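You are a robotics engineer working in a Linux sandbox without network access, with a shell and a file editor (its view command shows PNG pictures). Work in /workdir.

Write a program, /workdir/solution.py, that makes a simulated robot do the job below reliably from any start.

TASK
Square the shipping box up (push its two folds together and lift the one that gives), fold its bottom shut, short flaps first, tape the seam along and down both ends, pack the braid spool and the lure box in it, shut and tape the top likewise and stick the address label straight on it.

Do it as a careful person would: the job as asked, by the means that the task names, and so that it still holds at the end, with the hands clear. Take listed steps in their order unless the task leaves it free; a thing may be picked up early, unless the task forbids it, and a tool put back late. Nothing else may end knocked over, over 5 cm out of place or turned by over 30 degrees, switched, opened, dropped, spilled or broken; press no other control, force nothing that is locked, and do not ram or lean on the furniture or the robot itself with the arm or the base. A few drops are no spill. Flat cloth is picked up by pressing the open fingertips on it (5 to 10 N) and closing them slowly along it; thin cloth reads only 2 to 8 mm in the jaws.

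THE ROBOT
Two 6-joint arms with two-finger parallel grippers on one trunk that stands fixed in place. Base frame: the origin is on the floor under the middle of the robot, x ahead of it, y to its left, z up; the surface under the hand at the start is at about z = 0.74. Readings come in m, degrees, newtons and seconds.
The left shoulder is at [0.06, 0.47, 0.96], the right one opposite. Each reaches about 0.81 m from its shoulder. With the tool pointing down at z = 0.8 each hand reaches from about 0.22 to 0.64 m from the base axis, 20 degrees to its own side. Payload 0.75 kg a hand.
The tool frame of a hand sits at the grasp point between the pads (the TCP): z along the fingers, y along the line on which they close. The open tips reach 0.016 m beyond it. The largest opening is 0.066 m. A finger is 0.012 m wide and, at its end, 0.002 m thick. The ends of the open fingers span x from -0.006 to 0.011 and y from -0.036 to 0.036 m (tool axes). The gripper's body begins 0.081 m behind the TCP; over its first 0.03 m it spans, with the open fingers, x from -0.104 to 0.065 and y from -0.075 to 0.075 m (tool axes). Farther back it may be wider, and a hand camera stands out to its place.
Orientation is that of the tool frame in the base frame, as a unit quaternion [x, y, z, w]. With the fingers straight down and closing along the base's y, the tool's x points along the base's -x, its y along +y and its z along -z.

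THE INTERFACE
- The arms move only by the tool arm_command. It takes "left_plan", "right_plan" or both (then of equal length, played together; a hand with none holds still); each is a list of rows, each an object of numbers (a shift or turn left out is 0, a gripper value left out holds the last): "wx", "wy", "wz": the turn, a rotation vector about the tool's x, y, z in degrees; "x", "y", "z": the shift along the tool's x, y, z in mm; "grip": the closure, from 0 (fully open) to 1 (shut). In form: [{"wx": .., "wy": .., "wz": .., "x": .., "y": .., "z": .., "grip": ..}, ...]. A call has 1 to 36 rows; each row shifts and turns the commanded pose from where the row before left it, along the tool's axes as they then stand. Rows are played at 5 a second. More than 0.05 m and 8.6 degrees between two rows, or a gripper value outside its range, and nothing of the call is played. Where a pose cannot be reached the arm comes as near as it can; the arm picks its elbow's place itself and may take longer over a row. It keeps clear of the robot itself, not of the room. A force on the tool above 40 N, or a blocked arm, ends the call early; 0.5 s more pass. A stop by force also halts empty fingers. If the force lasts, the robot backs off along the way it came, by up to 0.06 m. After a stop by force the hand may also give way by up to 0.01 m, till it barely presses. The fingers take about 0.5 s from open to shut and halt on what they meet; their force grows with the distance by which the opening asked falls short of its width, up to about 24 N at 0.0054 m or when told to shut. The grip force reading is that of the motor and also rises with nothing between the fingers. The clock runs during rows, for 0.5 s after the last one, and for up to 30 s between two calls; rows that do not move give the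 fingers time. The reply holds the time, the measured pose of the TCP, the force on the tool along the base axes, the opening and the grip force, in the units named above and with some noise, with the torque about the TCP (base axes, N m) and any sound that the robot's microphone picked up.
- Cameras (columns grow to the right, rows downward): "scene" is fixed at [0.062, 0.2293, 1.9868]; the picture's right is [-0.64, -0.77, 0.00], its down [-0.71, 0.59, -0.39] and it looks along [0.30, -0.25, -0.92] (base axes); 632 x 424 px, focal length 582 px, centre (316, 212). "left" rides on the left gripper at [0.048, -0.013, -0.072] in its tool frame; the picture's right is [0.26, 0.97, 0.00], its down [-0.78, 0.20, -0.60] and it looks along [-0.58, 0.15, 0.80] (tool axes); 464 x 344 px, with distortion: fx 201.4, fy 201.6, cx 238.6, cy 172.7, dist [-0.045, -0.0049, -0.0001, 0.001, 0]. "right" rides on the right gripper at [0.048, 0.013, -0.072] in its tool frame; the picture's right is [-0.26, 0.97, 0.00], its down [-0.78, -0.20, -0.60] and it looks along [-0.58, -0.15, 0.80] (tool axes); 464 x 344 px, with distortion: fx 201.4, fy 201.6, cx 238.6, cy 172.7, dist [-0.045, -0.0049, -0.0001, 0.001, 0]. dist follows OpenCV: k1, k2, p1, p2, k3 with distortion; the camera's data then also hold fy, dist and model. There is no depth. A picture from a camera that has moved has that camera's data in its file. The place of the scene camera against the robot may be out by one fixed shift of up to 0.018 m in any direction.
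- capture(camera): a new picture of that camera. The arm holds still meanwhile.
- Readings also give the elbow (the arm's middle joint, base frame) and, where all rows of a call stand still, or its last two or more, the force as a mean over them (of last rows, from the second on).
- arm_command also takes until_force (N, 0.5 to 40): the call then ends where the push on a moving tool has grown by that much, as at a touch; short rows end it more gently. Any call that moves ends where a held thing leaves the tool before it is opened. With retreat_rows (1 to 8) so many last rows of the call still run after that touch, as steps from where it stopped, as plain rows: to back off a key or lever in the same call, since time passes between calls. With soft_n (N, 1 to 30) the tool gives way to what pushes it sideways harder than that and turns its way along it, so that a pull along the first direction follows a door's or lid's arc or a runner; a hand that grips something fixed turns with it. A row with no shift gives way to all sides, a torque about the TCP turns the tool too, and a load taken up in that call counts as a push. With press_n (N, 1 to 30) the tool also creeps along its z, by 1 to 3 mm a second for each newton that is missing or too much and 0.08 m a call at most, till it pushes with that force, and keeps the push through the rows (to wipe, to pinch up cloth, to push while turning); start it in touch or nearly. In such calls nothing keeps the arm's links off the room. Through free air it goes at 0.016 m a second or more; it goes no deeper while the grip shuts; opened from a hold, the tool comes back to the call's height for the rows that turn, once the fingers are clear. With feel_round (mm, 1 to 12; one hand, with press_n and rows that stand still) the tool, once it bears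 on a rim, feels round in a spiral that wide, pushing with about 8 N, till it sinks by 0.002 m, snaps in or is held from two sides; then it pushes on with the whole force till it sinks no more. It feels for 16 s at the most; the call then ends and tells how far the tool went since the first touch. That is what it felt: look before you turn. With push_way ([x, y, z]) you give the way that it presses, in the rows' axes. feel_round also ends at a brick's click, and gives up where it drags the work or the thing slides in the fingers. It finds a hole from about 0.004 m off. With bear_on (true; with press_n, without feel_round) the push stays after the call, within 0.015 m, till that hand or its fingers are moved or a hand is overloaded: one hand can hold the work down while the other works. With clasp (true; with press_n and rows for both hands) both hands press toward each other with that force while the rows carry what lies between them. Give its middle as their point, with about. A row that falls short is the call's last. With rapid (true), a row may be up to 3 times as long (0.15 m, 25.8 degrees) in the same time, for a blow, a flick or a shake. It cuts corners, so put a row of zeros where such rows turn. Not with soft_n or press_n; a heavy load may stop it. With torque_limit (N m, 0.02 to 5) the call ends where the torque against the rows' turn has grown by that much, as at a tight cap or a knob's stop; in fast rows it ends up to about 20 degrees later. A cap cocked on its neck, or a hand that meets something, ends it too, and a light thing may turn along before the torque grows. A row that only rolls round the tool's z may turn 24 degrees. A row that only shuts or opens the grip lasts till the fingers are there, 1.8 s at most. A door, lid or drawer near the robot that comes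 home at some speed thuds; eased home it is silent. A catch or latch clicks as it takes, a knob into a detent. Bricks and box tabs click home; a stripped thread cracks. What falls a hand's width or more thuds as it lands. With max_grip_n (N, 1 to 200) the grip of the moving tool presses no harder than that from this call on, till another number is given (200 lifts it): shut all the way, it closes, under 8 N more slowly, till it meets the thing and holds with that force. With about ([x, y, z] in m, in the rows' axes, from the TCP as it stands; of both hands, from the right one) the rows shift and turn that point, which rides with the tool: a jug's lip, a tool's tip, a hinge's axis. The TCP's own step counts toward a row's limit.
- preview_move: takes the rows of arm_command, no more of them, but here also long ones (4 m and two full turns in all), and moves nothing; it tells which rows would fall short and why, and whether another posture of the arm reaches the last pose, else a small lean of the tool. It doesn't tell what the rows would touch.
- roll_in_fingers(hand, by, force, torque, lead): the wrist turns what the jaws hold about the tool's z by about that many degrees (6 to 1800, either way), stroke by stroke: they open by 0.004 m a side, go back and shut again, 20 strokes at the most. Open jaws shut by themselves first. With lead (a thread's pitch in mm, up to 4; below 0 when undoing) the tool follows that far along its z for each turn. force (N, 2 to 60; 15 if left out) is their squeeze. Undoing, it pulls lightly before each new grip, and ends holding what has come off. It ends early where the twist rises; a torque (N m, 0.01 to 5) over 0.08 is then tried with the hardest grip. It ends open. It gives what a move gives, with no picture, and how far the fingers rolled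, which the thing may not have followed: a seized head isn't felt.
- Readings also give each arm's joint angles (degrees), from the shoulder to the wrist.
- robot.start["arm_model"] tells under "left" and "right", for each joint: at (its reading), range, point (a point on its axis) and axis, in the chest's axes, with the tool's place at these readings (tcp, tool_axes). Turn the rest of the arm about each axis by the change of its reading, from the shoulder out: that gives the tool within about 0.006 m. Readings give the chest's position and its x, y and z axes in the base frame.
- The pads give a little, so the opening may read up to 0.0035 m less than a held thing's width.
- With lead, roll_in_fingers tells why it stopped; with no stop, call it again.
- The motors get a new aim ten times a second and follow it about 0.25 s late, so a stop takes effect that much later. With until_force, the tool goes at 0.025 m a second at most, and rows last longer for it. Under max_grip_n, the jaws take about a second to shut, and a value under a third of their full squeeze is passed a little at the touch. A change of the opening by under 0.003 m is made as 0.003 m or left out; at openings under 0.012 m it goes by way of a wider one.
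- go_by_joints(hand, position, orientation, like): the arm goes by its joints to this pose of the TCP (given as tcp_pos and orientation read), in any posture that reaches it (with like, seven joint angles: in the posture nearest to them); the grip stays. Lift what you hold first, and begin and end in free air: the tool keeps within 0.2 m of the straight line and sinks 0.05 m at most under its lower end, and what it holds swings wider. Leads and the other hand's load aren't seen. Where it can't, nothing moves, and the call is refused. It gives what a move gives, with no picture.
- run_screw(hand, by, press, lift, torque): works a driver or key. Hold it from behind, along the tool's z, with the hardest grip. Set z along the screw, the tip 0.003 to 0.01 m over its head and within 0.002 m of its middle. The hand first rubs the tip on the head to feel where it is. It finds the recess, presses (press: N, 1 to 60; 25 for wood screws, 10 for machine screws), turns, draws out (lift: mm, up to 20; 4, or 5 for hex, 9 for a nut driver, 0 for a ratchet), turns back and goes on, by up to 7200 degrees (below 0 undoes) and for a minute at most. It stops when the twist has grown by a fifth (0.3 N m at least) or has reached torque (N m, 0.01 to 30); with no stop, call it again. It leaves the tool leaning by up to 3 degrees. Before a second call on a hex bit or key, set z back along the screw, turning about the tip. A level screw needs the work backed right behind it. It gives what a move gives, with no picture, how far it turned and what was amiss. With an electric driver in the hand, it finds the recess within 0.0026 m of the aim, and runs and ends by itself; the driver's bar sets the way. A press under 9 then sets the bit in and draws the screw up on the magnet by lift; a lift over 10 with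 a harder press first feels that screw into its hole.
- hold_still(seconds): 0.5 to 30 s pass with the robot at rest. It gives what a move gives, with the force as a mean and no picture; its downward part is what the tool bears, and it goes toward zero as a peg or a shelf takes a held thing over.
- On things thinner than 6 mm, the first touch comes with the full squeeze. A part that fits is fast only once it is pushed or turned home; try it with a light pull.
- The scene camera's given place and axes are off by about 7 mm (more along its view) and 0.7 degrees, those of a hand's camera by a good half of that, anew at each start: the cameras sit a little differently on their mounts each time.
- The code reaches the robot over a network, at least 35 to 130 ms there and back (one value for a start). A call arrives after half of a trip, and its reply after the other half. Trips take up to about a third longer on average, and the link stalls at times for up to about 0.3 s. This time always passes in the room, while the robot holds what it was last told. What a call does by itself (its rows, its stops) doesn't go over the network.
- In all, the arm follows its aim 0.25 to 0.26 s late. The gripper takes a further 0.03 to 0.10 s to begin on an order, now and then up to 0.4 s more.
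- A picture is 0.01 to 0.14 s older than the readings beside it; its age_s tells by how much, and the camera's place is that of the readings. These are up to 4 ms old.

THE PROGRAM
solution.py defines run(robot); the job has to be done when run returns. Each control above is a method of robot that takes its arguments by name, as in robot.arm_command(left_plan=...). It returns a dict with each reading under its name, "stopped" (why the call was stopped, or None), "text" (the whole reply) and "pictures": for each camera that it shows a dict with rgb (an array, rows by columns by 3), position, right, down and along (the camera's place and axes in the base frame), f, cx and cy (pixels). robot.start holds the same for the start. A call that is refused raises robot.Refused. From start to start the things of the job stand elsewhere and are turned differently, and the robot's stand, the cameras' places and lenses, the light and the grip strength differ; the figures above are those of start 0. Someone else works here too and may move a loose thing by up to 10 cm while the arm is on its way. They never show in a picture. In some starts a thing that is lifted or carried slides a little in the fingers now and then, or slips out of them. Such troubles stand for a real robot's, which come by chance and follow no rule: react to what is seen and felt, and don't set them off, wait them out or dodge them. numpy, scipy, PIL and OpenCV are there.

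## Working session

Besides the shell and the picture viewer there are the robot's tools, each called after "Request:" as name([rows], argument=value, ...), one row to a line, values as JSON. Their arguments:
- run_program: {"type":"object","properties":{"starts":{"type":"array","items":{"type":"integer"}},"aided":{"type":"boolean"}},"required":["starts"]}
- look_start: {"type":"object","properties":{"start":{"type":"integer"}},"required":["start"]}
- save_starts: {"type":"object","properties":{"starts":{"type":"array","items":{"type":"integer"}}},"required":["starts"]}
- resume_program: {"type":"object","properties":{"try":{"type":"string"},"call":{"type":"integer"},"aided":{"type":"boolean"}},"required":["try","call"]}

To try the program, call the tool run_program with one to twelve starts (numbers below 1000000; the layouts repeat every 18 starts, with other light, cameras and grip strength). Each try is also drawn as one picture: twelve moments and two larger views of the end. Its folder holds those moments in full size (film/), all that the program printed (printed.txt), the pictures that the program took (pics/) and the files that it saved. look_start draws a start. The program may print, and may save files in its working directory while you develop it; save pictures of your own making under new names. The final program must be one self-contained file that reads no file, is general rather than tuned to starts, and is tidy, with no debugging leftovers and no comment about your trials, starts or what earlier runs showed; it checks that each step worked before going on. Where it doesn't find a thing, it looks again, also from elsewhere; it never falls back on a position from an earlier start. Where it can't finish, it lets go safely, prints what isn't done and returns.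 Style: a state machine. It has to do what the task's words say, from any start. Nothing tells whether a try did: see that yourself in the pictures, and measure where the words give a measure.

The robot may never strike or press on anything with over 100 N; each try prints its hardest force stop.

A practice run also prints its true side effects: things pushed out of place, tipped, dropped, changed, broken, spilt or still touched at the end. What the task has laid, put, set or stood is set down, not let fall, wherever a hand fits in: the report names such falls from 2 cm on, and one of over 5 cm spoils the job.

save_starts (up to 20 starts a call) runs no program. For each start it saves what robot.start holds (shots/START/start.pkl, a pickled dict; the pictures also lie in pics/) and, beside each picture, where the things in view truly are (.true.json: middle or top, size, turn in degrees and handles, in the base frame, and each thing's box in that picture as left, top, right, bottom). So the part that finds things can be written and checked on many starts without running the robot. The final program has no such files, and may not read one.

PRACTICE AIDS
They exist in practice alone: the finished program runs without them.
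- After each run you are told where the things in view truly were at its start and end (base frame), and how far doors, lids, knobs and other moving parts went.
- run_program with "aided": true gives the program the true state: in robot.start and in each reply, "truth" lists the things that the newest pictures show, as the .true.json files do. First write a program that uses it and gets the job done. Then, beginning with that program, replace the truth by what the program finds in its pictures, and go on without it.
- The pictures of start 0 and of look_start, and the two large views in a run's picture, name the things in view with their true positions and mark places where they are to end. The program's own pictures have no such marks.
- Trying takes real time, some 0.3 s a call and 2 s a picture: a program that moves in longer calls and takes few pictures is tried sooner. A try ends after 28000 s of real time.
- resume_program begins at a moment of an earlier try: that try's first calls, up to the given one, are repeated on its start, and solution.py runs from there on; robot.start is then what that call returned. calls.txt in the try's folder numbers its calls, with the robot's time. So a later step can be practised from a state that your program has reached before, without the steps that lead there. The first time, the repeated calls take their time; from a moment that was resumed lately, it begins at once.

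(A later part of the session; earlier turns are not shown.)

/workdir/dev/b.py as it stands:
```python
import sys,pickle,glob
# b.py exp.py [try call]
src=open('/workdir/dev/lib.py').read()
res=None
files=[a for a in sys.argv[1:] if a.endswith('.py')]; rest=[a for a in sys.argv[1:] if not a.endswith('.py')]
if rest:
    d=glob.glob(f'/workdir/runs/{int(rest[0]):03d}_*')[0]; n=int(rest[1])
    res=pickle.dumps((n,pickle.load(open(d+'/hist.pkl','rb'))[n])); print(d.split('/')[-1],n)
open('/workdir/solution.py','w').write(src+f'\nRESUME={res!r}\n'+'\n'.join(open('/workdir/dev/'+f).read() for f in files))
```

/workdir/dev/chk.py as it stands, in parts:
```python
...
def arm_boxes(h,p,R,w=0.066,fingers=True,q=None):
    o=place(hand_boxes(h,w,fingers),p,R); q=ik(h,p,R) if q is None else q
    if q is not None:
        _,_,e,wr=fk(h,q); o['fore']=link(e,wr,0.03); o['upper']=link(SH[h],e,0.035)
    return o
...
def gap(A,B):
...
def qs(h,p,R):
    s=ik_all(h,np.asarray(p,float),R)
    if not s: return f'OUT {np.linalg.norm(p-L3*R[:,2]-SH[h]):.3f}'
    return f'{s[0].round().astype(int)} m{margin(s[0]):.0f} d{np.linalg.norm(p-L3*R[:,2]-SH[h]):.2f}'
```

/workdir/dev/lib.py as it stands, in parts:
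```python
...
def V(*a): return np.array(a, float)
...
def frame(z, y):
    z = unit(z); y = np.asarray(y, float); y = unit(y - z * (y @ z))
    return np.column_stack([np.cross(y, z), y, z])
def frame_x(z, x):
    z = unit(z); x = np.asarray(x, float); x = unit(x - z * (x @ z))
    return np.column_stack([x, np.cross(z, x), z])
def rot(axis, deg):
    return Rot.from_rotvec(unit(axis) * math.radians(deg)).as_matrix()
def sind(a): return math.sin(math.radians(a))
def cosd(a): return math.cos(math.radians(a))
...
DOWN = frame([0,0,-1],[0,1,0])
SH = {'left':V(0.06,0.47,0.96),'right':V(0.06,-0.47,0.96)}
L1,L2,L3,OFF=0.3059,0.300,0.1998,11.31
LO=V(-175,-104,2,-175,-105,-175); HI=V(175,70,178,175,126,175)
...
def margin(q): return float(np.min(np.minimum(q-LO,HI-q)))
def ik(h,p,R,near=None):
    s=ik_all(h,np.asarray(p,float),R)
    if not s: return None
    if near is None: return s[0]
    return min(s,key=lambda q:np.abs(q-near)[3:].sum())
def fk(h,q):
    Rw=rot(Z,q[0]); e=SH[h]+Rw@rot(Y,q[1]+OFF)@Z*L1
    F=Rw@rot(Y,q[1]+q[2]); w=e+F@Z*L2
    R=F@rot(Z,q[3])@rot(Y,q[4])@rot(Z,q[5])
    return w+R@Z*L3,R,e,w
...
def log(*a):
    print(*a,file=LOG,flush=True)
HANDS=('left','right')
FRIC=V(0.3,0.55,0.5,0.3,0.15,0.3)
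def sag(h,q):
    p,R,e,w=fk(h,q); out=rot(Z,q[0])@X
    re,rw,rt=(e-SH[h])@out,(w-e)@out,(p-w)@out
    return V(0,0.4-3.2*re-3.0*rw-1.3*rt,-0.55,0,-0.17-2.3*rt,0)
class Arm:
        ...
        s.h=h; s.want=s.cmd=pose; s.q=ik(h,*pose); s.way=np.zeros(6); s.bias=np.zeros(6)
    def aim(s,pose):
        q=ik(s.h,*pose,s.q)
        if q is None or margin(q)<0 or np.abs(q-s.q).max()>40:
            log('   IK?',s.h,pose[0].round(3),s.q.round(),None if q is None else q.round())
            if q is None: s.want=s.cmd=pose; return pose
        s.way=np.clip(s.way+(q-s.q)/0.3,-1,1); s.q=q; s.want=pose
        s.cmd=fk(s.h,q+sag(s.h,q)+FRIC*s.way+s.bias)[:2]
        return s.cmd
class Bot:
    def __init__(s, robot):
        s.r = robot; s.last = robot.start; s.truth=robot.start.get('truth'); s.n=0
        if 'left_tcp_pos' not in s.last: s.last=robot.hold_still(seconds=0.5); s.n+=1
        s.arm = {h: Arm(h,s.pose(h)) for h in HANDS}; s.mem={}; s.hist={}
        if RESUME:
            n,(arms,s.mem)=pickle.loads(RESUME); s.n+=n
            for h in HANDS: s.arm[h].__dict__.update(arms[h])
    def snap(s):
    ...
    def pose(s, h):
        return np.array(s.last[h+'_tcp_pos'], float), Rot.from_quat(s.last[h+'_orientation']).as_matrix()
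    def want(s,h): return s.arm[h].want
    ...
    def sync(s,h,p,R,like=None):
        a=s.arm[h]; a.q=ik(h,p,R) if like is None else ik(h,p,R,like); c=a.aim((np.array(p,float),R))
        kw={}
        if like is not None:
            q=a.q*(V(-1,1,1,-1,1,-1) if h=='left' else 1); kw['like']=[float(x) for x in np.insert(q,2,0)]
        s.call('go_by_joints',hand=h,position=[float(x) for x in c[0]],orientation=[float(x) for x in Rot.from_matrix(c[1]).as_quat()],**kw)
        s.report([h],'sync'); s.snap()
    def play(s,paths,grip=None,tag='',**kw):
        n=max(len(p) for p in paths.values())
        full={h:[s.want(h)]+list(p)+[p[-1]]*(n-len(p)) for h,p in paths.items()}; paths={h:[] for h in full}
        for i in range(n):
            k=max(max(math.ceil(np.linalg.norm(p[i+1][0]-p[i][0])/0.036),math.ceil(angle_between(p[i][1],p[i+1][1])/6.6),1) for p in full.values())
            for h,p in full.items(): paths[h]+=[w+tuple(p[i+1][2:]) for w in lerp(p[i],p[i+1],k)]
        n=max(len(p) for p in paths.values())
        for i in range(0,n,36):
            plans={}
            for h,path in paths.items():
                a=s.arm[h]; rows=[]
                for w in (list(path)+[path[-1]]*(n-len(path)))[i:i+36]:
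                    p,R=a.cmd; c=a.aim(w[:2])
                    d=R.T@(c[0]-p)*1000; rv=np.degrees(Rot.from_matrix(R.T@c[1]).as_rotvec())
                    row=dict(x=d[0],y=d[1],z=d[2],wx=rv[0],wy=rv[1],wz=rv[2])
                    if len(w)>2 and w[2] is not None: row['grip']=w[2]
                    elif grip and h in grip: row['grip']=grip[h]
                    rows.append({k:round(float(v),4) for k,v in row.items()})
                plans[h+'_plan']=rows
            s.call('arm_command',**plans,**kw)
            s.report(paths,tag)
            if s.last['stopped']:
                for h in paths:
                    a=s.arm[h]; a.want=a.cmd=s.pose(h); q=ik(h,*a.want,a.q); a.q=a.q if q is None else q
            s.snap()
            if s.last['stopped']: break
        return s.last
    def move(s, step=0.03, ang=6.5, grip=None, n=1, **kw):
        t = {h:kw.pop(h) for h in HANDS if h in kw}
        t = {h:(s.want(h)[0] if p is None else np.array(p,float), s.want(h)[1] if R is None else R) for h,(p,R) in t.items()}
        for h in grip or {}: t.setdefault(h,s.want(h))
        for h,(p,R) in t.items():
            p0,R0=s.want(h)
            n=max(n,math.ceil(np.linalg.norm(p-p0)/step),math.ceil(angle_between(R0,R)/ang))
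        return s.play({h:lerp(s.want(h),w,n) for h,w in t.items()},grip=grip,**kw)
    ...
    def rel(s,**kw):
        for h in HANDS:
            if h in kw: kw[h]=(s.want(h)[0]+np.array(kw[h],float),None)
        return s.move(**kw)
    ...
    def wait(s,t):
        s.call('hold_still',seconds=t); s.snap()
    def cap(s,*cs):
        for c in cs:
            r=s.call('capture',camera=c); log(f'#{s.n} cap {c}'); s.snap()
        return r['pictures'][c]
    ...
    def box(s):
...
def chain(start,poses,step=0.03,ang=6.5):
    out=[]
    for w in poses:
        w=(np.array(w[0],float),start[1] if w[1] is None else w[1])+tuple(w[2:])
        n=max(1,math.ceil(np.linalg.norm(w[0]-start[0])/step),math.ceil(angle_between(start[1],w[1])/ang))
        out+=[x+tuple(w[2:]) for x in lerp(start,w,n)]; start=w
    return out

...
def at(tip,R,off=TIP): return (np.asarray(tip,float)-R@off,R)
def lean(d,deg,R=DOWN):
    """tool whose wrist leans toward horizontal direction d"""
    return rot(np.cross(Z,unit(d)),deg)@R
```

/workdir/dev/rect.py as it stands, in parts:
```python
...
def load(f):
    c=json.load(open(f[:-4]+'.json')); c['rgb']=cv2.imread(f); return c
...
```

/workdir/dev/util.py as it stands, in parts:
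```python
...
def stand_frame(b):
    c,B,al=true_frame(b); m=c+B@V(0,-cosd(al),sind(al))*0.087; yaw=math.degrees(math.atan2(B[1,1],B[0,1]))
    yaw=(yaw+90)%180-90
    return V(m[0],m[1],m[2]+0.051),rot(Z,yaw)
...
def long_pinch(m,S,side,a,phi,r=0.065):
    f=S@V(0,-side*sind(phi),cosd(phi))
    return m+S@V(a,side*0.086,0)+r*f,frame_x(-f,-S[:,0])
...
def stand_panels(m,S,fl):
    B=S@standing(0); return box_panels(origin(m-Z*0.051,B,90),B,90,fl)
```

```bash
cd /workdir/dev && for t in 027 028; do d=$(ls -d ../runs/${t}_*); echo "### $d"; sed -n '/^def exp/,$p' $d/solution.py | cut -c1-220; ./L $t | cut -c1-120 | head -50; done; ls -t /tmp/*.png | head -20; python3 - <<'E'
import json
t=json.load(open('/workdir/shots/4/pics/000_scene.true.json'))
for x in (t if isinstance(t,list) else t['things']): print({k:v for k,v in x.items() if k not in('box',)})
E
```

```text
### ../runs/027_start0
def exp(b):
    RL=lean(V(-0.2,1,0),35,rot(Z,-80)@DOWN)
    b.move(left=at(V(0.39,0.0,0.79),RL),right=(V(0.39,-0.16,1.04),DOWN)); b.move(left=at(V(0.39,0.0,0.735),RL),step=0.005)
    b.cap('left'); gun(b)
    for z in (1.03,1.02,1.012):
        b.move(right=(V(0.39,-0.16,z),DOWN),step=0.003); gun(b)
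    b.cap('left')
    for y in (-0.2,-0.24,-0.28):
        b.move(right=(V(0.39,y,1.012),DOWN),step=0.008); gun(b); b.cap('left')
    b.cap('right')
/workdir/runs/027_start0
#14  l 389 8 805 e 1 0 2 F -5 5 2 w66
#14  r 389 -160 1034 e -1 -1 -6 F -7 -7 -8 w22
#15  l 393 1 767 e 5 -8 19 F -4 8 16 w66
    gun ([0.405, -0.152, 0.92], -98.0, 90, [[0.407, -0.166, 1.014]])
#17  r 390 -160 1023 e -1 0 -7 F 3 2 -1 w22
    gun ([0.405, -0.152, 0.909], -100.0, 91, [[0.407, -0.166, 1.003]])
#18  r 389 -158 1019 e -1 2 -1 F 4 6 8 w22
    gun ([0.405, -0.151, 0.904], -87.0, 90, [[0.407, -0.164, 0.999]])
#19  r 389 -156 1018 e -1 4 6 F 2 5 14 w22
    gun ([0.405, -0.15, 0.904], -85.0, 90, [[0.406, -0.162, 0.998]])
#21  r 390 -198 1018 e 0 2 6 F 5 7 9 w22
    gun ([0.406, -0.191, 0.904], -84.0, 90, [[0.407, -0.203, 0.998]])
#23  r 390 -237 1018 e -1 3 6 F 5 5 8 w22
    gun ([0.405, -0.229, 0.904], -80.0, 90, [[0.406, -0.242, 0.998]])
#25  r 390 -277 1018 e 0 3 6 F 4 4 9 w22
    gun ([0.405, -0.268, 0.904], -78.0, 90, [[0.406, -0.281, 0.999]])
### ../runs/028_start0
def exp(b):
    ROLL=V(-0.015,-0.033,0.253)
    b.move(left=(V(0.33,0.3,1.05),DOWN))
    for x,th,dy in ((0.32,-30,-0.08),(0.38,25,-0.08),(0.44,0,0.08),(0.50,-50,-0.08)):
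        R=lean(Y,th); y0=-0.17-dy/2
        b.move(right=at(V(x,y0,0.79),R,ROLL)); b.settle('right'); gun(b)
        b.move(right=at(V(x,y0,0.752),R,ROLL),step=0.004); gun(b)
        b.wait(1.0)
        b.move(right=at(V(x,y0+dy,0.752),R,ROLL),step=0.005); gun(b); b.box()
        b.move(right=at(V(x,y0+dy,0.80),R,ROLL),step=0.005); gun(b); b.box()
        b.cap('scene'); log([t['name'] for t in b.truth if 'shipping' not in t['name']])
/workdir/runs/028_start0
#14  l 332 298 1049 e 2 -3 -1 F 5 -3 2 w66
#15  r 305 -230 1018 e 0 -2 -7 F 5 5 -2 w22
#16 settle r 304 -228 1023 e -2 0 -3 F 0 1 -8 w22
#17 settle r 306 -229 1026 e 1 -1 0 F 2 2 -7 w22
    gun ([0.315, -0.157, 0.928], 97.0, 91, [[0.322, -0.217, 1.002]])
#18  r 308 -224 998 e 3 3 10 F 1 0 8 w22
    gun ([0.319, -0.144, 0.909], 95.0, 90, [[0.325, -0.211, 0.976]])
#20  r 305 -305 995 e 0 3 7 F 4 2 2 w22
    gun ([0.316, -0.221, 0.909], 94.0, 89, [[0.322, -0.289, 0.975]])
    BOX[0.4, -0.09, 0.742] y-90 t0 lw=2 rw=2
#21  r 305 -311 1035 e 0 -3 0 F 0 0 -8 w22
    gun ([0.314, -0.236, 0.941], 96.0, 90, [[0.321, -0.297, 1.014]])
    BOX[0.4, -0.09, 0.742] y-90 t0 rw=2
   IK? right [ 0.354 -0.05   1.011] [ 56.  34.  50.  -6. 105.  55.] None
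   IK? right [ 0.36  -0.022  1.008] [ 56.  34.  50.  -6. 105.  55.] None
   IK? right [0.365 0.007 1.005] [ 56.  34.  50.  -6. 105.  55.] None
#23  r 359 -44 996 e -6 -50 -10 F -3 -7 -8 w23
    !! None ['right hand out of reach, approached as far as the arm can: row 10 (row 10: joint 5 at its end (1 is at the
   IK? right [0.365 0.007 1.005] [ 56.  34.  50.  -6. 105.  55.] None
   IK? right [0.365 0.007 1.005] [ 56.  34.  50.  -6. 105.  55.] None
#24 settle r 359 -43 996 e -6 -50 -9 F -2 -6 -8 w23
   IK? right [0.365 0.007 1.005] [ 56.  34.  50.  -6. 105.  55.] None
   IK? right [0.365 0.007 1.005] [ 56.  34.  50.  -6. 105.  55.] None
#25 settle r 359 -43 996 e -6 -50 -9 F -2 -6 -8 w23
    gun ([0.372, -0.082, 0.877], -96.0, 94, [[0.377, -0.062, 0.97]])
   IK? right [0.365 0.007 1.002] [ 56.  34.  50.  -6. 105.  55.] None
   IK? right [0.365 0.007 0.998] [ 56.  34.  50.  -6. 105.  55.] None
   IK? right [0.365 0.007 0.994] [ 56.  34.  50.  -6. 105.  55.] None
   IK? right [0.365 0.007 0.99 ] [ 56.  34.  50.  -6. 105.  55.] None
   IK? right [0.365 0.007 0.986] [ 56.  34.  50.  -6. 105.  55.] None
   IK? right [0.365 0.007 0.983] [ 56.  34.  50.  -6. 105.  55.] None
   IK? right [0.365 0.007 0.979] [ 56.  34.  50.  -6. 105.  55.] None
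   IK? right [0.365 0.007 0.975] [ 56.  34.  50.  -6. 105.  55.] None
   IK? right [0.365 0.007 0.971] [ 56.  34.  50.  -6. 105.  55.] None
   IK? right [0.365 0.007 0.967] [ 56.  34.  50.  -6. 105.  55.] None
#26  r 354 -49 962 e -11 -56 -5 F 7 13 9 w27
    gun ([0.385, -0.11, 0.857], -84.0, 81, [[0.376, -0.072, 0.944]])
   IK? right [0.365 0.002 0.967] [ 56.  34.  50.  -6. 105.  55.] None
   IK? right [ 0.365 -0.003  0.967] [ 56.  34.  50.  -6. 105.  55.] None
   IK? right [ 0.365 -0.007  0.967] [ 56.  34.  50.  -6. 105.  55.] None
   IK? right [ 0.365 -0.012  0.967] [ 56.  34.  50.  -6. 105.  55.] None
   IK? right [ 0.365 -0.017  0.967] [ 56.  34.  50.  -6. 105.  55.] None
   IK? right [ 0.365 -0.021  0.967] [ 56.  34.  50.  -6. 105.  55.] None
   IK? right [ 0.365 -0.026  0.967] [ 56.  34.  50.  -6. 105.  55.] None
   IK? right [ 0.365 -0.031  0.967] [ 56.  34.  50.  -6. 105.  55.] None
   IK? right [ 0.365 -0.036  0.967] [ 56.  34.  50.  -6. 105.  55.] None
   IK? right [ 0.365 -0.04   0.967] [ 56.  34.  50.  -6. 105.  55.] None
   IK? right [ 0.365 -0.045  0.967] [ 56.  34.  50.  -6. 105.  55.] None
   IK? right [ 0.365 -0.05   0.967] [ 56.  34.  50.  -6. 105.  55.] None
/tmp/a.png
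/tmp/b.png
/tmp/m1.png
/tmp/m0.png
{'name': 'shipping box', 'centre': [0.45, -0.09, 0.742], 'size': [0.24, 0.101, 0.004], 'yaw': -90.0, 'tilt': 0, 'foot_top_z': [0.74, 0.743]}
{'name': 'braid spool', 'centre': [0.41, 0.085, 0.76], 'size': [0.056, 0.056, 0.04], 'yaw': -173.0, 'tilt': 0, 'foot_top_z': [0.74, 0.78]}
{'name': 'shipping box inside', 'top': [0.405, -0.09, 0.828], 'size': [0.228, 0.158], 'yaw': -90.0}
{'name': 'lure box', 'centre': [0.389, 0.234, 0.757], 'size': [0.13, 0.045, 0.035], 'yaw': -20.0, 'tilt': 0, 'foot_top_z': [0.74, 0.775]}
{'name': 'address label', 'centre': [0.57, 0.14, 0.815], 'size': [0.076, 0.114, 0.0], 'yaw': -90.0, 'tilt': 0, 'foot_top_z': [0.814, 0.816]}
{'name': 'shipping box front bottom flap', 'centre': [0.356, -0.09, 0.742], 'handles': [[0.321, -0.051, 0.742]], 'moves': 'turns', 'axis': [0.0, 1.0, 0.0], 'pivot': [0.399, -0.09, 0.742], 'now': 0.0, 'shut_open': [90.0, 0.0]}
{'name': 'shipping box left bottom flap', 'centre': [0.36, -0.055, 0.749], 'handles': [[0.325, -0.082, 0.75]], 'moves': 'turns', 'axis': [0.0, -1.0, 0.03], 'pivot': [0.403, -0.055, 0.749], 'now': 0.0, 'shut_open': [90.0, 0.0]}
{'name': 'shipping box back bottom flap', 'centre': [0.356, -0.26, 0.752], 'handles': [[0.321, -0.299, 0.752]], 'moves': 'turns', 'axis': [0.0, -1.0, 0.0], 'pivot': [0.399, -0.26, 0.752], 'now': 0.0, 'shut_open': [90.0, 0.0]}
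{'name': 'shipping box left wall', 'centre': [0.45, -0.055, 0.749], 'moves': 'turns', 'axis': [-1.0, 0.0, 0.0], 'pivot': [0.45, -0.14, 0.75], 'now': 2.0, 'shut_open': [90.0, 0.0]}
{'name': 'shipping box back wall', 'centre': [0.45, -0.26, 0.752], 'moves': 'turns', 'axis': [-1.0, 0.0, 0.0], 'pivot': [0.45, -0.38, 0.75], 'now': 178.0, 'shut_open': [90.0, 0.0]}
{'name': 'label feeder', 'centre': [0.596, 0.14, 0.777], 'size': [0.12, 0.118, 0.075], 'yaw': -90.0, 'tilt': 0, 'foot_top_z': [0.74, 0.815]}
{'name': 'shipping box left top flap', 'centre': [0.54, -0.055, 0.749], 'handles': [[0.575, -0.055, 0.749]], 'moves': 'turns', 'axis': [0.0, 1.0, -0.03], 'pivot': [0.497, -0.055, 0.749], 'now': 0.0, 'shut_open': [90.0, 0.0]}
{'name': 'shipping box front top flap', 'centre': [0.544, -0.09, 0.742], 'handles': [[0.579, -0.09, 0.742]], 'moves': 'turns', 'axis': [0.0, -1.0, 0.0], 'pivot': [0.501, -0.09, 0.742], 'now': 0.0, 'shut_open': [90.0, 0.0]}
{'name': 'shipping box back top flap', 'centre': [0.544, -0.26, 0.752], 'handles': [[0.579, -0.26, 0.752]], 'moves': 'turns', 'axis': [0.0, 1.0, 0.0], 'pivot': [0.501, -0.26, 0.752], 'now': 0.0, 'shut_open': [90.0, 0.0]}
{'name': 'black crank grip', 'centre': [0.48, 0.485, 0.766], 'size': [0.028, 0.028, 0.032], 'yaw': -90.0, 'tilt': 0, 'foot_top_z': [0.75, 0.782]}
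{'name': 'gold cap nut', 'centre': [0.55, 0.5, 0.757], 'size': [0.025, 0.025, 0.014], 'yaw': -90.0, 'tilt': 0, 'foot_top_z': [0.75, 0.764]}
```

```bash
cd /workdir/dev && cat layouts.py | head -40; python3 - <<'E'
import json,math,glob
for s in range(18):
    T={}
    for f in glob.glob(f'/workdir/shots/{s}/pics/*.true.json'):
        t=json.load(open(f))
        for x in (t if isinstance(t,list) else t['things']): T[x['name']]=x
    o=[]
    for n in ('shipping box','braid spool','lure box','red tape gun','address label','leaflet'):
        x=T.get(n); o.append('-' if not x else f"{n.split()[-1][:3]} {x['centre'][0]*1000:.0f},{x['centre'][1]*1000:.0f},{x['yaw']:.0f}")
    print(s,' | '.join(o))
E
```

```text
import json,glob,numpy as np
for s in range(18):
    T={}
    for f in glob.glob(f'/workdir/shots/{s}/pics/*.true.json'):
        for t in json.load(open(f))['things']: T[t['name']]=t
    w=T['shipping box back wall']; a=np.arctan2(-w['axis'][1],-w['axis'][0]); c=np.array(w['centre'][:2])+0.17*np.array([-np.sin(a),np.cos(a)]); b={'yaw':np.degrees(a)-90}
    o=f"{s:2d} box {c[0]:.3f} {c[1]:6.3f} {b['yaw']+90:4.0f}"
    for n in ('braid spool','lure box','label feeder','red tape gun','leaflet'):
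        if n in T:
            t=T[n]; p=t['centre']; o+=f" |{n.split()[-1][:4]} {p[0]:.2f} {p[1]:5.2f} {t['yaw']+(0 if 'gun' in n else 90):4.0f}"
    print(o)
0 box 400,-90,-90 | spo 358,67,-87 | box 290,140,-87 | gun 414,-491,10 | lab 520,140,-90 | lea 734,-175,-90
1 box 384,-11,-107 | spo 436,177,-137 | box 342,328,112 | gun 450,-395,24 | lab 551,245,-115 | -
2 box 400,-90,-90 | spo 418,152,-67 | box 254,204,94 | - | lab 520,140,-90 | -
3 - | spo 383,111,-95 | box 283,71,96 | - | lab 520,90,-90 | lea 734,-225,-90
4 box 450,-90,-90 | spo 410,85,-173 | box 389,234,-20 | - | lab 570,140,-90 | -
5 box 385,-166,-77 | spo 399,40,93 | box 338,146,-33 | - | lab 560,111,-92 | -
6 box 329,-102,-75 | spo 303,188,84 | box 405,120,-109 | - | lab 552,164,-93 | -
7 box 400,-90,-90 | spo 394,173,-99 | box 249,200,90 | - | lab 520,140,-90 | -
8 box 450,-140,-90 | spo 464,36,100 | box 363,125,-11 | - | lab 570,90,-90 | -
9 box 342,-52,-74 | spo 404,209,34 | box 300,275,68 | gun 417,-408,4 | lab 563,175,-92 | -
10 box 379,-121,-81 | spo 368,204,61 | box 349,106,-4 | - | lab 513,147,-73 | lea 712,-171,-89
11 - | spo 493,155,89 | box 323,164,-91 | - | lab 570,90,-90 | -
12 box 401,-121,-77 | spo 388,63,-5 | box 528,182,-97 | - | lab 654,146,-72 | lea 790,-160,-99
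13 - | spo 429,101,48 | box 316,144,75 | gun 441,-520,15 | lab 550,80,-87 | lea 750,-236,-99
14 box 380,-106,-88 | spo 457,135,-109 | box 360,125,-87 | - | lab 611,128,-84 | -
15 - | spo 493,196,94 | box 340,194,-90 | gun 455,-421,-5 | lab 643,171,-92 | lea 760,-160,-89
16 - | spo 438,170,127 | box 329,174,-110 | gun 524,-423,3 | lab 553,155,-93 | -
17 box 447,-120,-83 | spo 433,94,-19 | box 399,208,146 | gun 545,-488,20 | lab 590,139,-88 | -
```

```bash
cd /workdir/dev && python3 - <<'E'
s=open('lib.py').read()
old=s[s.index("    def aim(s,pose):"):s.index("class Bot:")]
new='''    def aim(s,pose):
        p,R=pose; w=p-L3*R[:,2]-SH[s.h]; d=np.linalg.norm(w)
        if d>0.6: p=p-w*(1-0.6/d)
        q=ik(s.h,p,R,s.q); qc=np.clip(q,LO+2.5,HI-2.5)
        if d>0.602 or margin(q)<2 or np.abs(q-s.q).max()>40:
            if not getattr(s,'warned',0): log('   IK?',s.h,pose[0].round(3),round(d,3),s.q.round(),q.round())
            s.warned=1
        else: s.warned=0
        q=qc
        s.way=np.clip(s.way+(q-s.q)/0.3,-1,1); s.q=q; s.want=pose
        c=q+sag(s.h,q)+FRIC*s.way+s.bias; c[2]=max(c[2],OFF+8)
        s.cmd=fk(s.h,c)[:2]
        return s.cmd
'''
s=s.replace(old,new)
s=s.replace("""            if s.last['stopped']: break
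        return s.last""","""            if 'out of reach' in s.last['text']: raise RuntimeError('short row')
            if s.last['stopped']: break
        return s.last""")
open('lib.py','w').write(s)
E
cat >> util.py <<'E'
def short2(m,S,end,d,z,ln):
    out=S[:,0]*end; R=lean(-S[:,1],6,lean(out,ln,frame(-Z,-S[:,0])))
    return at(m+out*(0.12-d)+Z*z,R)
def short_path(m,S,end):
    o=[]
    for phi in range(-25,126,6):
        r=0.058-max(phi,0)*0.00002
        o.append(short2(m,S,end,r*sind(phi)-0.004*max(0,cosd(phi)),-0.002+r*cosd(phi),15+10*max(0,1-phi/90)))
    return o+chain(o[-1],[short2(m,S,end,0.034,-0.052,10),short2(m,S,end,0.014,-0.06,6)],0.005)
def long2(m,S,side,phi):
    out=S[:,1]*side; r=0.06
    R=lean(out,8,lean(-S[:,0],40,frame_x(-Z,-S[:,0]))) if side>0 else lean(out,40+0.45*min(0,phi),frame_x(-Z,out))
    return at(m+out*(0.086-r*sind(phi)+0.004*max(0,cosd(phi)))+Z*(0.003+r*cosd(phi)),R)
def straddle(m,S,a,z,ln=45):
    return at(m+S@V(a,0,z),lean(-S[:,0],ln,frame_x(-Z,-S[:,0])))
E
cat > t.py <<'E'
from chk import *
exec(open('util.py').read())
m=V(0.385,-0.135,0.927); S=rot(Z,-50)
pl,pr=short_path(m,S,-1),short_path(m,S,1)
for i in (0,8,16,20,25,len(pl)-1):
    L=arm_boxes('left',*pl[i],0); R=arm_boxes('right',*pr[i],0); pan=stand_panels(m,S,{'bb':-35,'fb':4}); pan={k:pan[k] for k in('fb','bb','l','r')}
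    print(i,qs('left',*pl[i]),qs('right',*pr[i]),gap(L,R),gap(L,pan),gap(R,pan))
for a,c in((-45,-25),(0,0),(45,45),(90,90)):
    l,r=long2(m,S,1,c),long2(m,S,-1,a); L=arm_boxes('left',*l,0); R=arm_boxes('right',*r,0); pan=stand_panels(m,S,{'bb':a+3,'fb':c+3,'lb':90,'rb':90})
    print(a,qs('left',*l),qs('right',*r),gap(L,R),gap(L,pan),gap(R,pan))
print(qs('left',*straddle(m,S,0,0.06)),qs('left',*straddle(m,S,0,0.0)))
E
python3 t.py
```

```text
0 [ -71   20   81   18   56 -116] m50 d0.50 [ 16  27  69  28  91 -27] m35 d0.53 253:rail/rail 56:f0+/r 56:f0-/l
8 [ -68   33   57   13   70 -109] m37 d0.56 [ 23  22  76  23  84 -21] m42 d0.51 137:rail/rail 50:f0+/r 50:f0-/l
16 [ -67   50   33   10   83 -106] m20 d0.60 [ 29  20  84  19  74 -16] m50 d0.49 49:rail/rail 46:f1+/r 46:f1-/l
20 [ -66   54   28   10   85 -105] m16 d0.60 [ 31  21  87  17  70 -16] m49 d0.48 33:rail/rail 28:hous/fb 28:hous/fb
25 [ -67   49   43   10   75 -107] m21 d0.58 [ 29  23  89  17  66 -18] m47 d0.47 54:rail/rail 5:hous/fb 5:hous/fb
35 [ -67   50   45    8   81 -107] m20 d0.58 [ 30  24  91   8  60 -14] m46 d0.47 83:rail/rail -14:hous/fb -14:hous/fb
-45 [-50  39  53  -8  48   0] m31 d0.57 [ 50 -15 123  -4  53  12] m55 d0.34 128:rail/hous -2:f1-/fb -2:f0+/bb
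0 [-53  39  52  -6  49  -4] m31 d0.57 [ 51 -19 130 -15  30  22] m48 d0.31 125:rail/hous -2:f1-/fb -0:f0+/bb
45 [-58  40  53  -2  46 -10] m30 d0.57 [ 50  -9 124 -14  26  20] m54 d0.33 55:rail/hous -2:f0-/fb 6:f0+/bb
90 [-60  42  57   0  40 -13] m28 d0.56 [ 49  -1 125 -19  18  25] m53 d0.33 28:rail/rail -2:f0-/fb -1:f0+/bb
[-65  40  52  15  45 -22] m30 d0.57 [-65  42  60  19  35 -26] m28 d0.55
```

```bash
cd /workdir/dev && python3 - <<'E'
s=open('util.py').read()
s=s.replace("R=lean(-S[:,1],6,lean(out,ln,frame(-Z,-S[:,0])))","R=lean(-S[:,1],5,lean(out,ln,rot(Z,-end*35)@frame(-Z,-S[:,0])))").replace("15+10*max(0,1-phi/90)","19+6*max(0,1-phi/90)")
open('util.py','w').write(s)
E
sed -i 's/m=V(0.385,-0.135,0.927)/m=V(0.38,-0.13,0.927)/' t.py; python3 t.py | head -6
cat > f4.py <<'E'
def exp(b):
    for h in HANDS: b.arm[h].bias[:]=0
    b.sync('right',V(0.38,-0.25,1.08),lean(-Y,25)); b.move(left=(V(0.33,0.15,1.05),DOWN),grip={'left':1,'right':0}); b.cap('scene')
    m,S=stand_frame(b); log(m,S[:,0])
    r=long_pinch(m,S,-1,0.0,-28); b.move(right=(r[0]-r[1][:,2]*0.06,r[1])); b.move(right=r,step=0.015); b.move(grip={'right':1},n=4); b.box()
    m1=V(0.38,-0.13,0.927); S1=rot(Z,-50)
    b.play({'right':[long_pinch(m_,S_,-1,0,-22) for m_,S_ in chain((m,S),[(m+Z*0.015,S),(m1+Z*0.015,S1),(m1,S1)],0.01,5)]}); b.box()
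    b.move(grip={'right':0},n=4); r=b.want('right'); b.move(right=(r[0]-r[1][:,2]*0.07,None))
    b.move(right=(V(0.42,-0.33,1.08),DOWN),grip={'right':1}); b.cap('scene'); b.box()
    m,S=stand_frame(b); log(m,S[:,0]); b.mem.update(m=m,S=S)
    P={'left':short_path(m,S,-1),'right':short_path(m,S,1)}
    b.move(**{h:(p[0][0]+Z*0.06,p[0][1]) for h,p in P.items()})
    b.play({h:p[:20] for h,p in P.items()}); b.box()
    b.play({h:p[20:] for h,p in P.items()}); b.box()
    b.wait(8); b.box(); b.cap('scene')
    b.play({h:p[::-2][:12]+[(p[10][0]+Z*0.05,p[10][1])] for h,p in P.items()}); b.box(); b.cap('scene')
    m,S=stand_frame(b); log(m,S[:,0]); b.mem.update(m=m,S=S)
    L=lambda a:long2(m,S,1,a); R=lambda a:long2(m,S,-1,a); up=lambda w,z:(w[0]+Z*z,w[1])
    b.move(left=up(L(-25),0.06),right=up(R(-55),0.09)); b.move(left=L(-25),right=R(-55)); b.box()
    for k0,k1 in ((0,8),(8,16),(16,22),(22,25)):
        b.play({'left':[L(max(-25+k*2,-55+k*6.2)) for k in range(k0+1,k1+1)],'right':[R(-55+k*6.2) for k in range(k0+1,k1+1)]}); b.box()
    b.cap('scene'); b.wait(6); b.box()
    b.rel(left=(0,0.03,0.08),right=(-0.03,-0.03,0.08)); b.cap('scene'); b.box()
E
python3 b.py util.py f4.py 32 61
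```

```text
0 [ -71   19   82   16   57 -150] m25 d0.50 [17 26 70 26 90  9] m36 d0.53 242:rail/rail 56:f0+/r 56:f0-/l
8 [ -68   30   62   13   67 -145] m30 d0.55 [23 22 76 24 85 15] m41 d0.51 135:rail/rail 49:f0+/r 49:f0-/l
16 [ -67   42   47   11   73 -143] m28 d0.58 [29 21 83 21 76 18] m49 d0.49 55:rail/rail 40:f1+/r 40:f1-/l
20 [ -67   45   46   10   72 -143] m25 d0.58 [30 22 86 21 72 18] m48 d0.48 42:rail/rail 25:hous/fb 25:hous/fb
25 [ -67   43   56   11   65 -144] m27 d0.56 [29 24 88 21 68 15] m46 d0.47 63:rail/rail 3:f2+/r 3:f2-/l
34 [ -67   48   49    7   79 -142] m22 d0.57 [31 25 90  8 61 22] m45 d0.47 76:rail/rail -5:f2+/r -5:f2-/l
032_start4 61
```

Request:
resume_program(try="032_start4", call=61, aided=true)

```text
start 4: the program ran to its end; ended at 175 s after 28 calls; force stops 0; side effects: none; picture: runs/038_start4/film.png
truly, at the start (base frame, m): shipping box middle [0.45, -0.09, 0.742], turned -90.0 degrees; braid spool middle [0.41, 0.085, 0.76], turned -173.0 degrees; shipping box inside top [0.405, -0.09, 0.828], turned -90.0 degrees; lure box middle [0.389, 0.234, 0.757], turned -20.0 degrees; address label middle [0.57, 0.14, 0.815], turned -90.0 degrees; shipping box front bottom flap middle [0.356, -0.09, 0.742], turned to 0.0 degrees (shut 90.0, open 0.0); shipping box left bottom flap middle [0.36, -0.055, 0.749], turned to 0.0 degrees (shut 90.0, open 0.0); shipping box back bottom flap middle [0.356, -0.26, 0.752], turned to 0.0 degrees (shut 90.0, open 0.0); shipping box left wall middle [0.45, -0.055, 0.749], turned to 2.0 degrees (shut 90.0, open 0.0); shipping box back wall middle [0.45, -0.26, 0.752], turned to 178.0 degrees (shut 90.0, open 0.0); label feeder middle [0.596, 0.14, 0.777], turned -90.0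 degrees; shipping box left top flap middle [0.54, -0.055, 0.749], turned to 0.0 degrees (shut 90.0, open 0.0); shipping box front top flap middle [0.544, -0.09, 0.742], turned to 0.0 degrees (shut 90.0, open 0.0); shipping box back top flap middle [0.544, -0.26, 0.752], turned to 0.0 degrees (shut 90.0, open 0.0); black crank grip middle [0.48, 0.485, 0.766], turned -90.0 degrees; gold cap nut middle [0.55, 0.5, 0.757], turned -90.0 degrees
truly, at the end (base frame, m): shipping box middle [0.531, -0.025, 0.876], turned 127.0 degrees; braid spool middle [0.41, 0.085, 0.76], turned -173.0 degrees; lure box middle [0.389, 0.234, 0.757], turned -20.0 degrees; address label middle [0.57, 0.14, 0.815], turned -90.0 degrees; shipping box back bottom flap middle [0.376, -0.133, 0.967], turned to -20.3 degrees (shut 90.0, open 0.0); shipping box right bottom flap middle [0.411, -0.012, 0.926], turned to 86.3 degrees (shut 90.0, open 0.0); shipping box front bottom flap middle [0.516, -0.036, 0.966], turned to 25.5 degrees (shut 90.0, open 0.0); shipping box left bottom flap middle [0.507, -0.137, 0.924], turned to 88.6 degrees (shut 90.0, open 0.0); shipping box back wall middle [0.388, -0.124, 0.876], turned to 92.3 degrees (shut 90.0, open 0.0); shipping box right wall middle [0.386, 0.023, 0.876], turned to 87.7 degrees (shut 90.0, open 0.0); shipping box left wall middle [0.532, -0.172, 0.876], turned to 87.7 degrees (shut 90.0, open 0.0); shipping box back top flap middle [0.384, -0.127, 0.783], turned to -6.9 degrees (shut 90.0, open 0.0); shipping box right top flap middle [0.387, 0.023, 0.786], turned to 0.2 degrees (shut 90.0, open 0.0); shipping box front top flap middle [0.53, -0.025, 0.783], turned to 1.4 degrees (shut 90.0, open 0.0); shipping box left top flap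 middle [0.532, -0.172, 0.786], turned to -0.3 degrees (shut 90.0, open 0.0); label feeder middle [0.596, 0.14, 0.777], turned -90.0 degrees
truly, parts that move: shipping box front bottom flap turns from 90 (shut) to 0 (open) degrees: 0 at the start, -0.4 to 37 on the way, 25.5 at the end; shipping box left bottom flap turns from 90 (shut) to 0 (open) degrees: 0 at the start, 0 to 146.2 on the way, 88.6 at the end; shipping box back bottom flap turns from 90 (shut) to 0 (open) degrees: 0 at the start, -65.2 to 0 on the way, -20.3 at the end; shipping box left wall turns from 90 (shut) to 0 (open) degrees: 2 at the start, 2 to 91.9 on the way, 87.7 at the end; shipping box back wall turns from 90 (shut) to 0 (open) degrees: 178 at the start, 88.1 to 178 on the way, 92.3 at the end; shipping box left top flap turns from 90 (shut) to 0 (open) degrees: 0 at the start, -0.3 to 0 on the way, -0.3 at the end; shipping box front top flap turns from 90 (shut) to 0 (open) degrees: 0 at the start, 0 to 5 on the way, 1.4 at the end; shipping box back top flap turns from 90 (shut) to 0 (open) degrees: 0 at the start, -20.1 to 1.2 on the way, -6.9 at the end
```

```bash
cd /workdir/dev && ./L | cut -c1-150; ./P 3 0.8 scene
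```

```text
/workdir/runs/038_start4
#62 sync r 385 -253 1085 e 5 -3 5 F 6 2 3 w40
#63  l 331 150 1049 e 1 0 -1 F 4 -5 2 w0
#63  r 386 -254 1085 e 6 -4 5 F 7 2 3 w66
[ 0.39306938 -0.12120238  0.927     ] [0.99755897 0.06982913 0.        ]
#65  r 405 -266 1037 e 2 -1 0 F 1 1 2 w66
#66  r 402 -238 984 e 1 -1 0 F 1 0 3 w66
#67  r 402 -236 985 e 1 1 0 F 1 -1 7 w3
    BOX[0.387, -0.036, 0.876] y-176 t90 babof=-30 ftf=1 lw=90 rw=90
#68  r 296 -198 990 e 1 3 3 F 1 -1 8 w2
    BOX[0.453, -0.077, 0.882] y129 t90 babof=-22 ftf=1 lw=92 rw=92
#69  r 296 -198 990 e 1 3 3 F 0 0 0 w66
#70  r 276 -218 1052 e 1 0 0 F 0 -1 -4 w66
#71  r 420 -331 1079 e 0 -1 -1 F -7 -2 -3 w0
    BOX[0.459, -0.079, 0.876] y129 t90 babof=-35 lw=91 rw=91
[ 0.39189091 -0.13806348  0.927     ] [ 0.62975844 -0.77679103  0.        ]
#73  l 291 -19 1054 e -2 -1 2 F -3 8 -2 w0
#73  r 488 -260 1052 e 0 0 0 F -10 -3 -4 w0
#74  l 345 -88 952 e -2 -3 11 F -6 11 3 w0
#74  r 444 -202 946 e 9 -10 5 F 4 -2 7 w0
    BOX[0.464, -0.088, 0.876] y129 t90 babof=-35 ftf=2 lbof=88 lw=88 rbof=79 rw=88
#75  l 336 -61 902 e 13 -6 19 F 14 -22 6 w0
#75  r 444 -194 893 e -14 29 10 F -7 10 10 w0
    BOX[0.463, -0.076, 0.876] y129 t90 babof=-35 batf=-1 ftf=4 lbof=146 lw=87 rbof=142 rw=87
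    BOX[0.463, -0.075, 0.876] y129 t90 babof=-35 batf=-1 ftf=4 lbof=146 lw=87 rbof=142 rw=87
#78  l 330 -64 1034 e 0 0 -2 F 0 -2 -4 w0
#78  r 452 -213 1033 e 0 0 -4 F -1 0 -4 w0
    BOX[0.464, -0.083, 0.876] y128 t90 babof=-35 batf=1 ftf=1 lbof=94 lw=88 rbof=95 rw=88
[ 0.39265217 -0.13648012  0.927     ] [ 0.61434764 -0.78903547  0.        ]
#80  l 480 -56 1060 e 1 1 4 F -8 9 -5 w0
#80  r 282 -223 1071 e 1 1 1 F 4 3 3 w0
#81  l 487 -51 1000 e 8 6 4 F 10 -9 3 w0
#81  r 281 -223 981 e 0 0 1 F -2 -3 7 w0
    BOX[0.485, -0.064, 0.876] y128 t90 babof=-65 batf=-4 fbof=4 ftf=3 lbof=92 lw=88 rbof=93 rw=88
#82  l 486 -52 1003 e 23 17 1 F 6 0 -1 w0
#82  r 312 -202 1013 e 2 -1 11 F -1 -5 10 w0
    BOX[0.494, -0.055, 0.876] y128 t90 babof=-34 batf=-8 fbof=13 ftf=2 lbof=92 lw=88 rbof=93 rw=88
#83  l 422 -101 991 e -3 -3 6 F 0 -1 2 w0
#83  r 359 -166 1024 e 11 6 39 F -7 -9 23 w0
    BOX[0.509, -0.043, 0.876] y128 t91 babof=-2 batf=-20 fbof=25 ftf=5 lbof=92 lw=88 rbof=91 rw=88
#84  l 405 -115 964 e -5 -4 12 F -1 0 7 w0
#84  r 366 -160 953 e 3 0 2 F 2 0 4 w0
    BOX[0.517, -0.036, 0.876] y128 t90 babof=-10 batf=-6 fbof=37 ftf=4 lbof=90 lw=88 rbof=90 rw=88
#85  l 399 -122 953 e -10 -11 21 F -2 -1 11 w0
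#85  r 364 -159 932 e 1 0 0 F 1 0 4 w0
    BOX[0.53, -0.028, 0.876] y128 t91 babof=-22 batf=-14 fbof=26 ftf=4 lbof=89 lw=88 rbof=86 rw=88
    BOX[0.53, -0.028, 0.876] y128 t91 babof=-23 batf=-14 fbof=26 ftf=4 lbof=89 lw=88 rbof=86 rw=88
#88  l 409 -81 1009 e 0 0 -3 F 0 -2 -3 w0
#88  r 333 -188 1011 e 0 1 0 F 0 0 -4 w0
    BOX[0.531, -0.025, 0.876] y127 t90 babof=-20 batf=-7 fbof=26 ftf=1 lbof=89 lw=88 rbof=86 rw=88
```

```bash
cd /workdir/dev && python3 - <<'E'
s=open('util.py').read()
s=s.replace("lean(out,40+0.45*min(0,phi),frame_x(-Z,out))","lean(out,36-0.3*min(0,phi),frame_x(-Z,out))").replace("out=S[:,1]*side; r=0.06\n","out=S[:,1]*side; r=0.056\n")
open('util.py','w').write(s)
E
cat > f4.py <<'E'
def exp(b):
    m,S=b.mem['m'],b.mem['S']
    m,S=stand_frame(b); log(m,S[:,0]); b.mem.update(m=m,S=S)
    L=lambda a:long2(m,S,1,a); R=lambda a:long2(m,S,-1,a); up=lambda w,z,o=0:(w[0]+Z*z+S[:,1]*o,w[1])
    b.move(left=up(L(-10),0.07,0.015),right=up(R(-35),0.09,-0.035)); b.move(left=up(L(-10),0,0.015),right=up(R(-35),0,-0.035)); b.box()
    b.move(left=L(0),right=R(-35)); b.box()
    for k0,k1 in ((0,8),(8,14),(14,20),(20,25)):
        b.play({'left':[L(max(k*1.5,-35+k*5.3)) for k in range(k0+1,k1+1)],'right':[R(-35+k*5.3) for k in range(k0+1,k1+1)]}); b.box()
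    b.cap('scene'); b.wait(6); b.box()
    b.rel(left=(0,0.03,0.08),right=(-0.03,-0.03,0.08)); b.cap('scene'); b.box()
E
cat > t.py <<'E'
from chk import *
exec(open('util.py').read())
m=V(0.392,-0.136,0.927); S=rot(Z,-52)
for a,c in((-35,-10),(-20,0),(0,0),(45,45),(95,95)):
    l,r=long2(m,S,1,c),long2(m,S,-1,a); L=arm_boxes('left',*l,0); R=arm_boxes('right',*r,0); pan=stand_panels(m,S,{'bb':a+3,'fb':c+3,'lb':90,'rb':90})
    print(a,qs('left',*l),qs('right',*r),gap(L,R),gap(L,pan),gap(R,pan))
E
python3 t.py; python3 b.py util.py f4.py 38 79
```

```text
-35 [-51  41  48  -9  51   1] m29 d0.58 [ 55 -25 141 -35  22  45] m37 d0.26 179:rail/hous -2:f1-/fb -2:f0+/bb
-20 [-52  41  48  -8  51   0] m29 d0.58 [ 53 -21 135 -22  28  32] m43 d0.29 147:rail/hous -2:f1-/fb -2:f0-/bb
0 [-52  41  48  -8  51   0] m29 d0.58 [ 51 -16 126 -14  35  22] m52 d0.33 114:rail/hous -2:f1-/fb -1:f0-/bb
45 [-56  42  50  -5  48  -5] m28 d0.57 [ 49  -7 121 -13  31  20] m57 d0.35 52:rail/hous -2:f0-/fb 5:f0-/bb
95 [-58  44  56  -3  40  -7] m26 d0.56 [ 49   0 122 -16  23  24] m56 d0.35 30:rail/rail -2:f0-/fb -1:f0+/bb
038_start4 79
```

Request:
resume_program(try="038_start4", call=79, aided=true)

```text
start 4: the program ran to its end; ended at 176 s after 11 calls; force stops 0; side effects: none; picture: runs/039_start4/film.png
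truly, at the start (base frame, m): shipping box middle [0.45, -0.09, 0.742], turned -90.0 degrees; braid spool middle [0.41, 0.085, 0.76], turned -173.0 degrees; shipping box inside top [0.405, -0.09, 0.828], turned -90.0 degrees; lure box middle [0.389, 0.234, 0.757], turned -20.0 degrees; address label middle [0.57, 0.14, 0.815], turned -90.0 degrees; shipping box front bottom flap middle [0.356, -0.09, 0.742], turned to 0.0 degrees (shut 90.0, open 0.0); shipping box left bottom flap middle [0.36, -0.055, 0.749], turned to 0.0 degrees (shut 90.0, open 0.0); shipping box back bottom flap middle [0.356, -0.26, 0.752], turned to 0.0 degrees (shut 90.0, open 0.0); shipping box left wall middle [0.45, -0.055, 0.749], turned to 2.0 degrees (shut 90.0, open 0.0); shipping box back wall middle [0.45, -0.26, 0.752], turned to 178.0 degrees (shut 90.0, open 0.0); label feeder middle [0.596, 0.14, 0.777], turned -90.0 degrees; shipping box left top flap middle [0.54, -0.055, 0.749], turned to 0.0 degrees (shut 90.0, open 0.0); shipping box front top flap middle [0.544, -0.09, 0.742], turned to 0.0 degrees (shut 90.0, open 0.0); shipping box back top flap middle [0.544, -0.26, 0.752], turned to 0.0 degrees (shut 90.0, open 0.0); black crank grip middle [0.48, 0.485, 0.766], turned -90.0 degrees; gold cap nut middle [0.55, 0.5, 0.757], turned -90.0 degrees
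truly, at the end (base frame, m): shipping box middle [0.428, -0.087, 0.876], turned 148.0 degrees; braid spool middle [0.41, 0.085, 0.76], turned -173.0 degrees; shipping box inside top [0.382, -0.16, 0.921], turned 148.0 degrees; lure box middle [0.389, 0.234, 0.757], turned -20.0 degrees; address label middle [0.57, 0.14, 0.815], turned -90.0 degrees; shipping box front bottom flap middle [0.425, -0.091, 0.97], turned to 6.3 degrees (shut 90.0, open 0.0); shipping box back bottom flap middle [0.358, -0.207, 0.953], turned to 52.5 degrees (shut 90.0, open 0.0); shipping box right bottom flap middle [0.317, -0.119, 0.926], turned to 86.4 degrees (shut 90.0, open 0.0); shipping box back wall middle [0.34, -0.237, 0.876], turned to 88.6 degrees (shut 90.0, open 0.0); shipping box left bottom flap middle [0.45, -0.204, 0.924], turned to 88.6 degrees (shut 90.0, open 0.0); shipping box right wall middle [0.28, -0.098, 0.876], turned to 91.4 degrees (shut 90.0, open 0.0); shipping box left wall middle [0.487, -0.226, 0.876], turned to 91.4 degrees (shut 90.0, open 0.0); shipping box front top flap middle [0.428, -0.086, 0.783], turned to -1.3 degrees (shut 90.0, open 0.0); shipping box back top flap middle [0.341, -0.236, 0.783], turned to 1.7 degrees (shut 90.0, open 0.0); shipping box right top flap middle [0.28, -0.098, 0.787], turned to 0.2 degrees (shut 90.0, open 0.0); shipping box left top flap middle [0.488, -0.226, 0.787], turned to -0.3 degrees (shut 90.0, open 0.0)
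truly, parts that move: shipping box front bottom flap turns from 90 (shut) to 0 (open) degrees: 0 at the start, -0.4 to 17.5 on the way, 6.3 at the end; shipping box left bottom flap turns from 90 (shut) to 0 (open) degrees: 0 at the start, 0 to 146.2 on the way, 88.6 at the end; shipping box back bottom flap turns from 90 (shut) to 0 (open) degrees: 0 at the start, -35 to 90.3 on the way, 52.5 at the end; shipping box left wall turns from 90 (shut) to 0 (open) degrees: 2 at the start, 2 to 91.9 on the way, 91.4 at the end; shipping box back wall turns from 90 (shut) to 0 (open) degrees: 178 at the start, 88.1 to 178 on the way, 88.6 at the end; shipping box left top flap turns from 90 (shut) to 0 (open) degrees: 0 at the start, -0.3 to 0 on the way, -0.3 at the end; shipping box front top flap turns from 90 (shut) to 0 (open) degrees: 0 at the start, -2.5 to 4.1 on the way, -1.3 at the end; shipping box back top flap turns from 90 (shut) to 0 (open) degrees: 0 at the start, -1.3 to 10.7 on the way, 1.7 at the end
```

```bash
cd /workdir/dev && ./L | cut -c1-150; ./P 2 1 scene
```

```text
/workdir/runs/039_start4
[ 0.39265217 -0.13648012  0.927     ] [ 0.61434764 -0.78903547  0.        ]
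   IK? left [ 0.478 -0.057  1.067] 0.603 [-50.  44.  30.  -6.  66.  -7.] [-49.  45.  27.  -9.  68.   0.]
#80  l 478 -53 1070 e 0 4 3 F -9 9 -3 w0
#80  r 260 -238 1079 e 0 2 3 F 3 3 2 w0
#81  l 480 -55 993 e 2 1 -4 F 8 -11 1 w0
#81  r 259 -238 987 e -1 2 0 F 2 0 4 w0
    BOX[0.464, -0.083, 0.876] y128 t90 babof=-35 batf=1 ftf=1 lbof=94 lw=88 rbof=95 rw=88
#82  l 464 -68 993 e 5 5 -5 F 2 0 -2 w0
#82  r 286 -218 984 e -1 0 -2 F -5 -4 -2 w0
    BOX[0.461, -0.084, 0.876] y129 t90 babof=-29 batf=1 fbof=4 ftf=1 lbof=93 lw=88 rbof=92 rw=88
#83  l 464 -67 993 e 15 12 -4 F 9 -4 0 w0
#83  r 318 -194 994 e -2 -1 -4 F -6 -6 -2 w0
    BOX[0.473, -0.07, 0.877] y142 t90 babof=-6 batf=1 fbof=8 ftf=1 lbof=93 lw=88 rbof=92 rw=88
#84  l 458 -76 991 e 28 19 5 F 9 -3 5 w0
#84  r 341 -175 985 e -2 0 -1 F -7 -6 1 w0
    BOX[0.471, -0.073, 0.876] y142 t90 babof=32 batf=3 fbof=14 lbof=93 lw=88 rbof=91 rw=88
#85  l 461 -78 979 e 46 28 19 F 7 7 9 w0
#85  r 356 -161 964 e -2 2 3 F -8 -7 5 w0
    BOX[0.471, -0.074, 0.876] y142 t90 babof=70 batf=4 fbof=18 ftf=-1 lbof=89 lw=88 rbof=89 rw=88
#86  l 456 -83 962 e 44 25 27 F 5 8 16 w0
#86  r 363 -157 949 e 2 4 13 F -7 -6 18 w0
    BOX[0.464, -0.083, 0.876] y142 t90 babof=90 batf=11 fbof=17 ftf=-2 lbof=90 lw=88 rbof=90 rw=88
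    BOX[0.464, -0.083, 0.876] y142 t90 babof=90 batf=11 fbof=17 ftf=-2 lbof=90 lw=88 rbof=90 rw=88
#89  l 413 -79 1013 e 1 0 -1 F 3 -5 -2 w0
#89  r 331 -191 1015 e 0 0 0 F 0 -1 -4 w0
    BOX[0.428, -0.087, 0.876] y148 t90 babof=52 batf=2 fbof=6 ftf=-1 lbof=89 lw=91 rbof=86 rw=91
```

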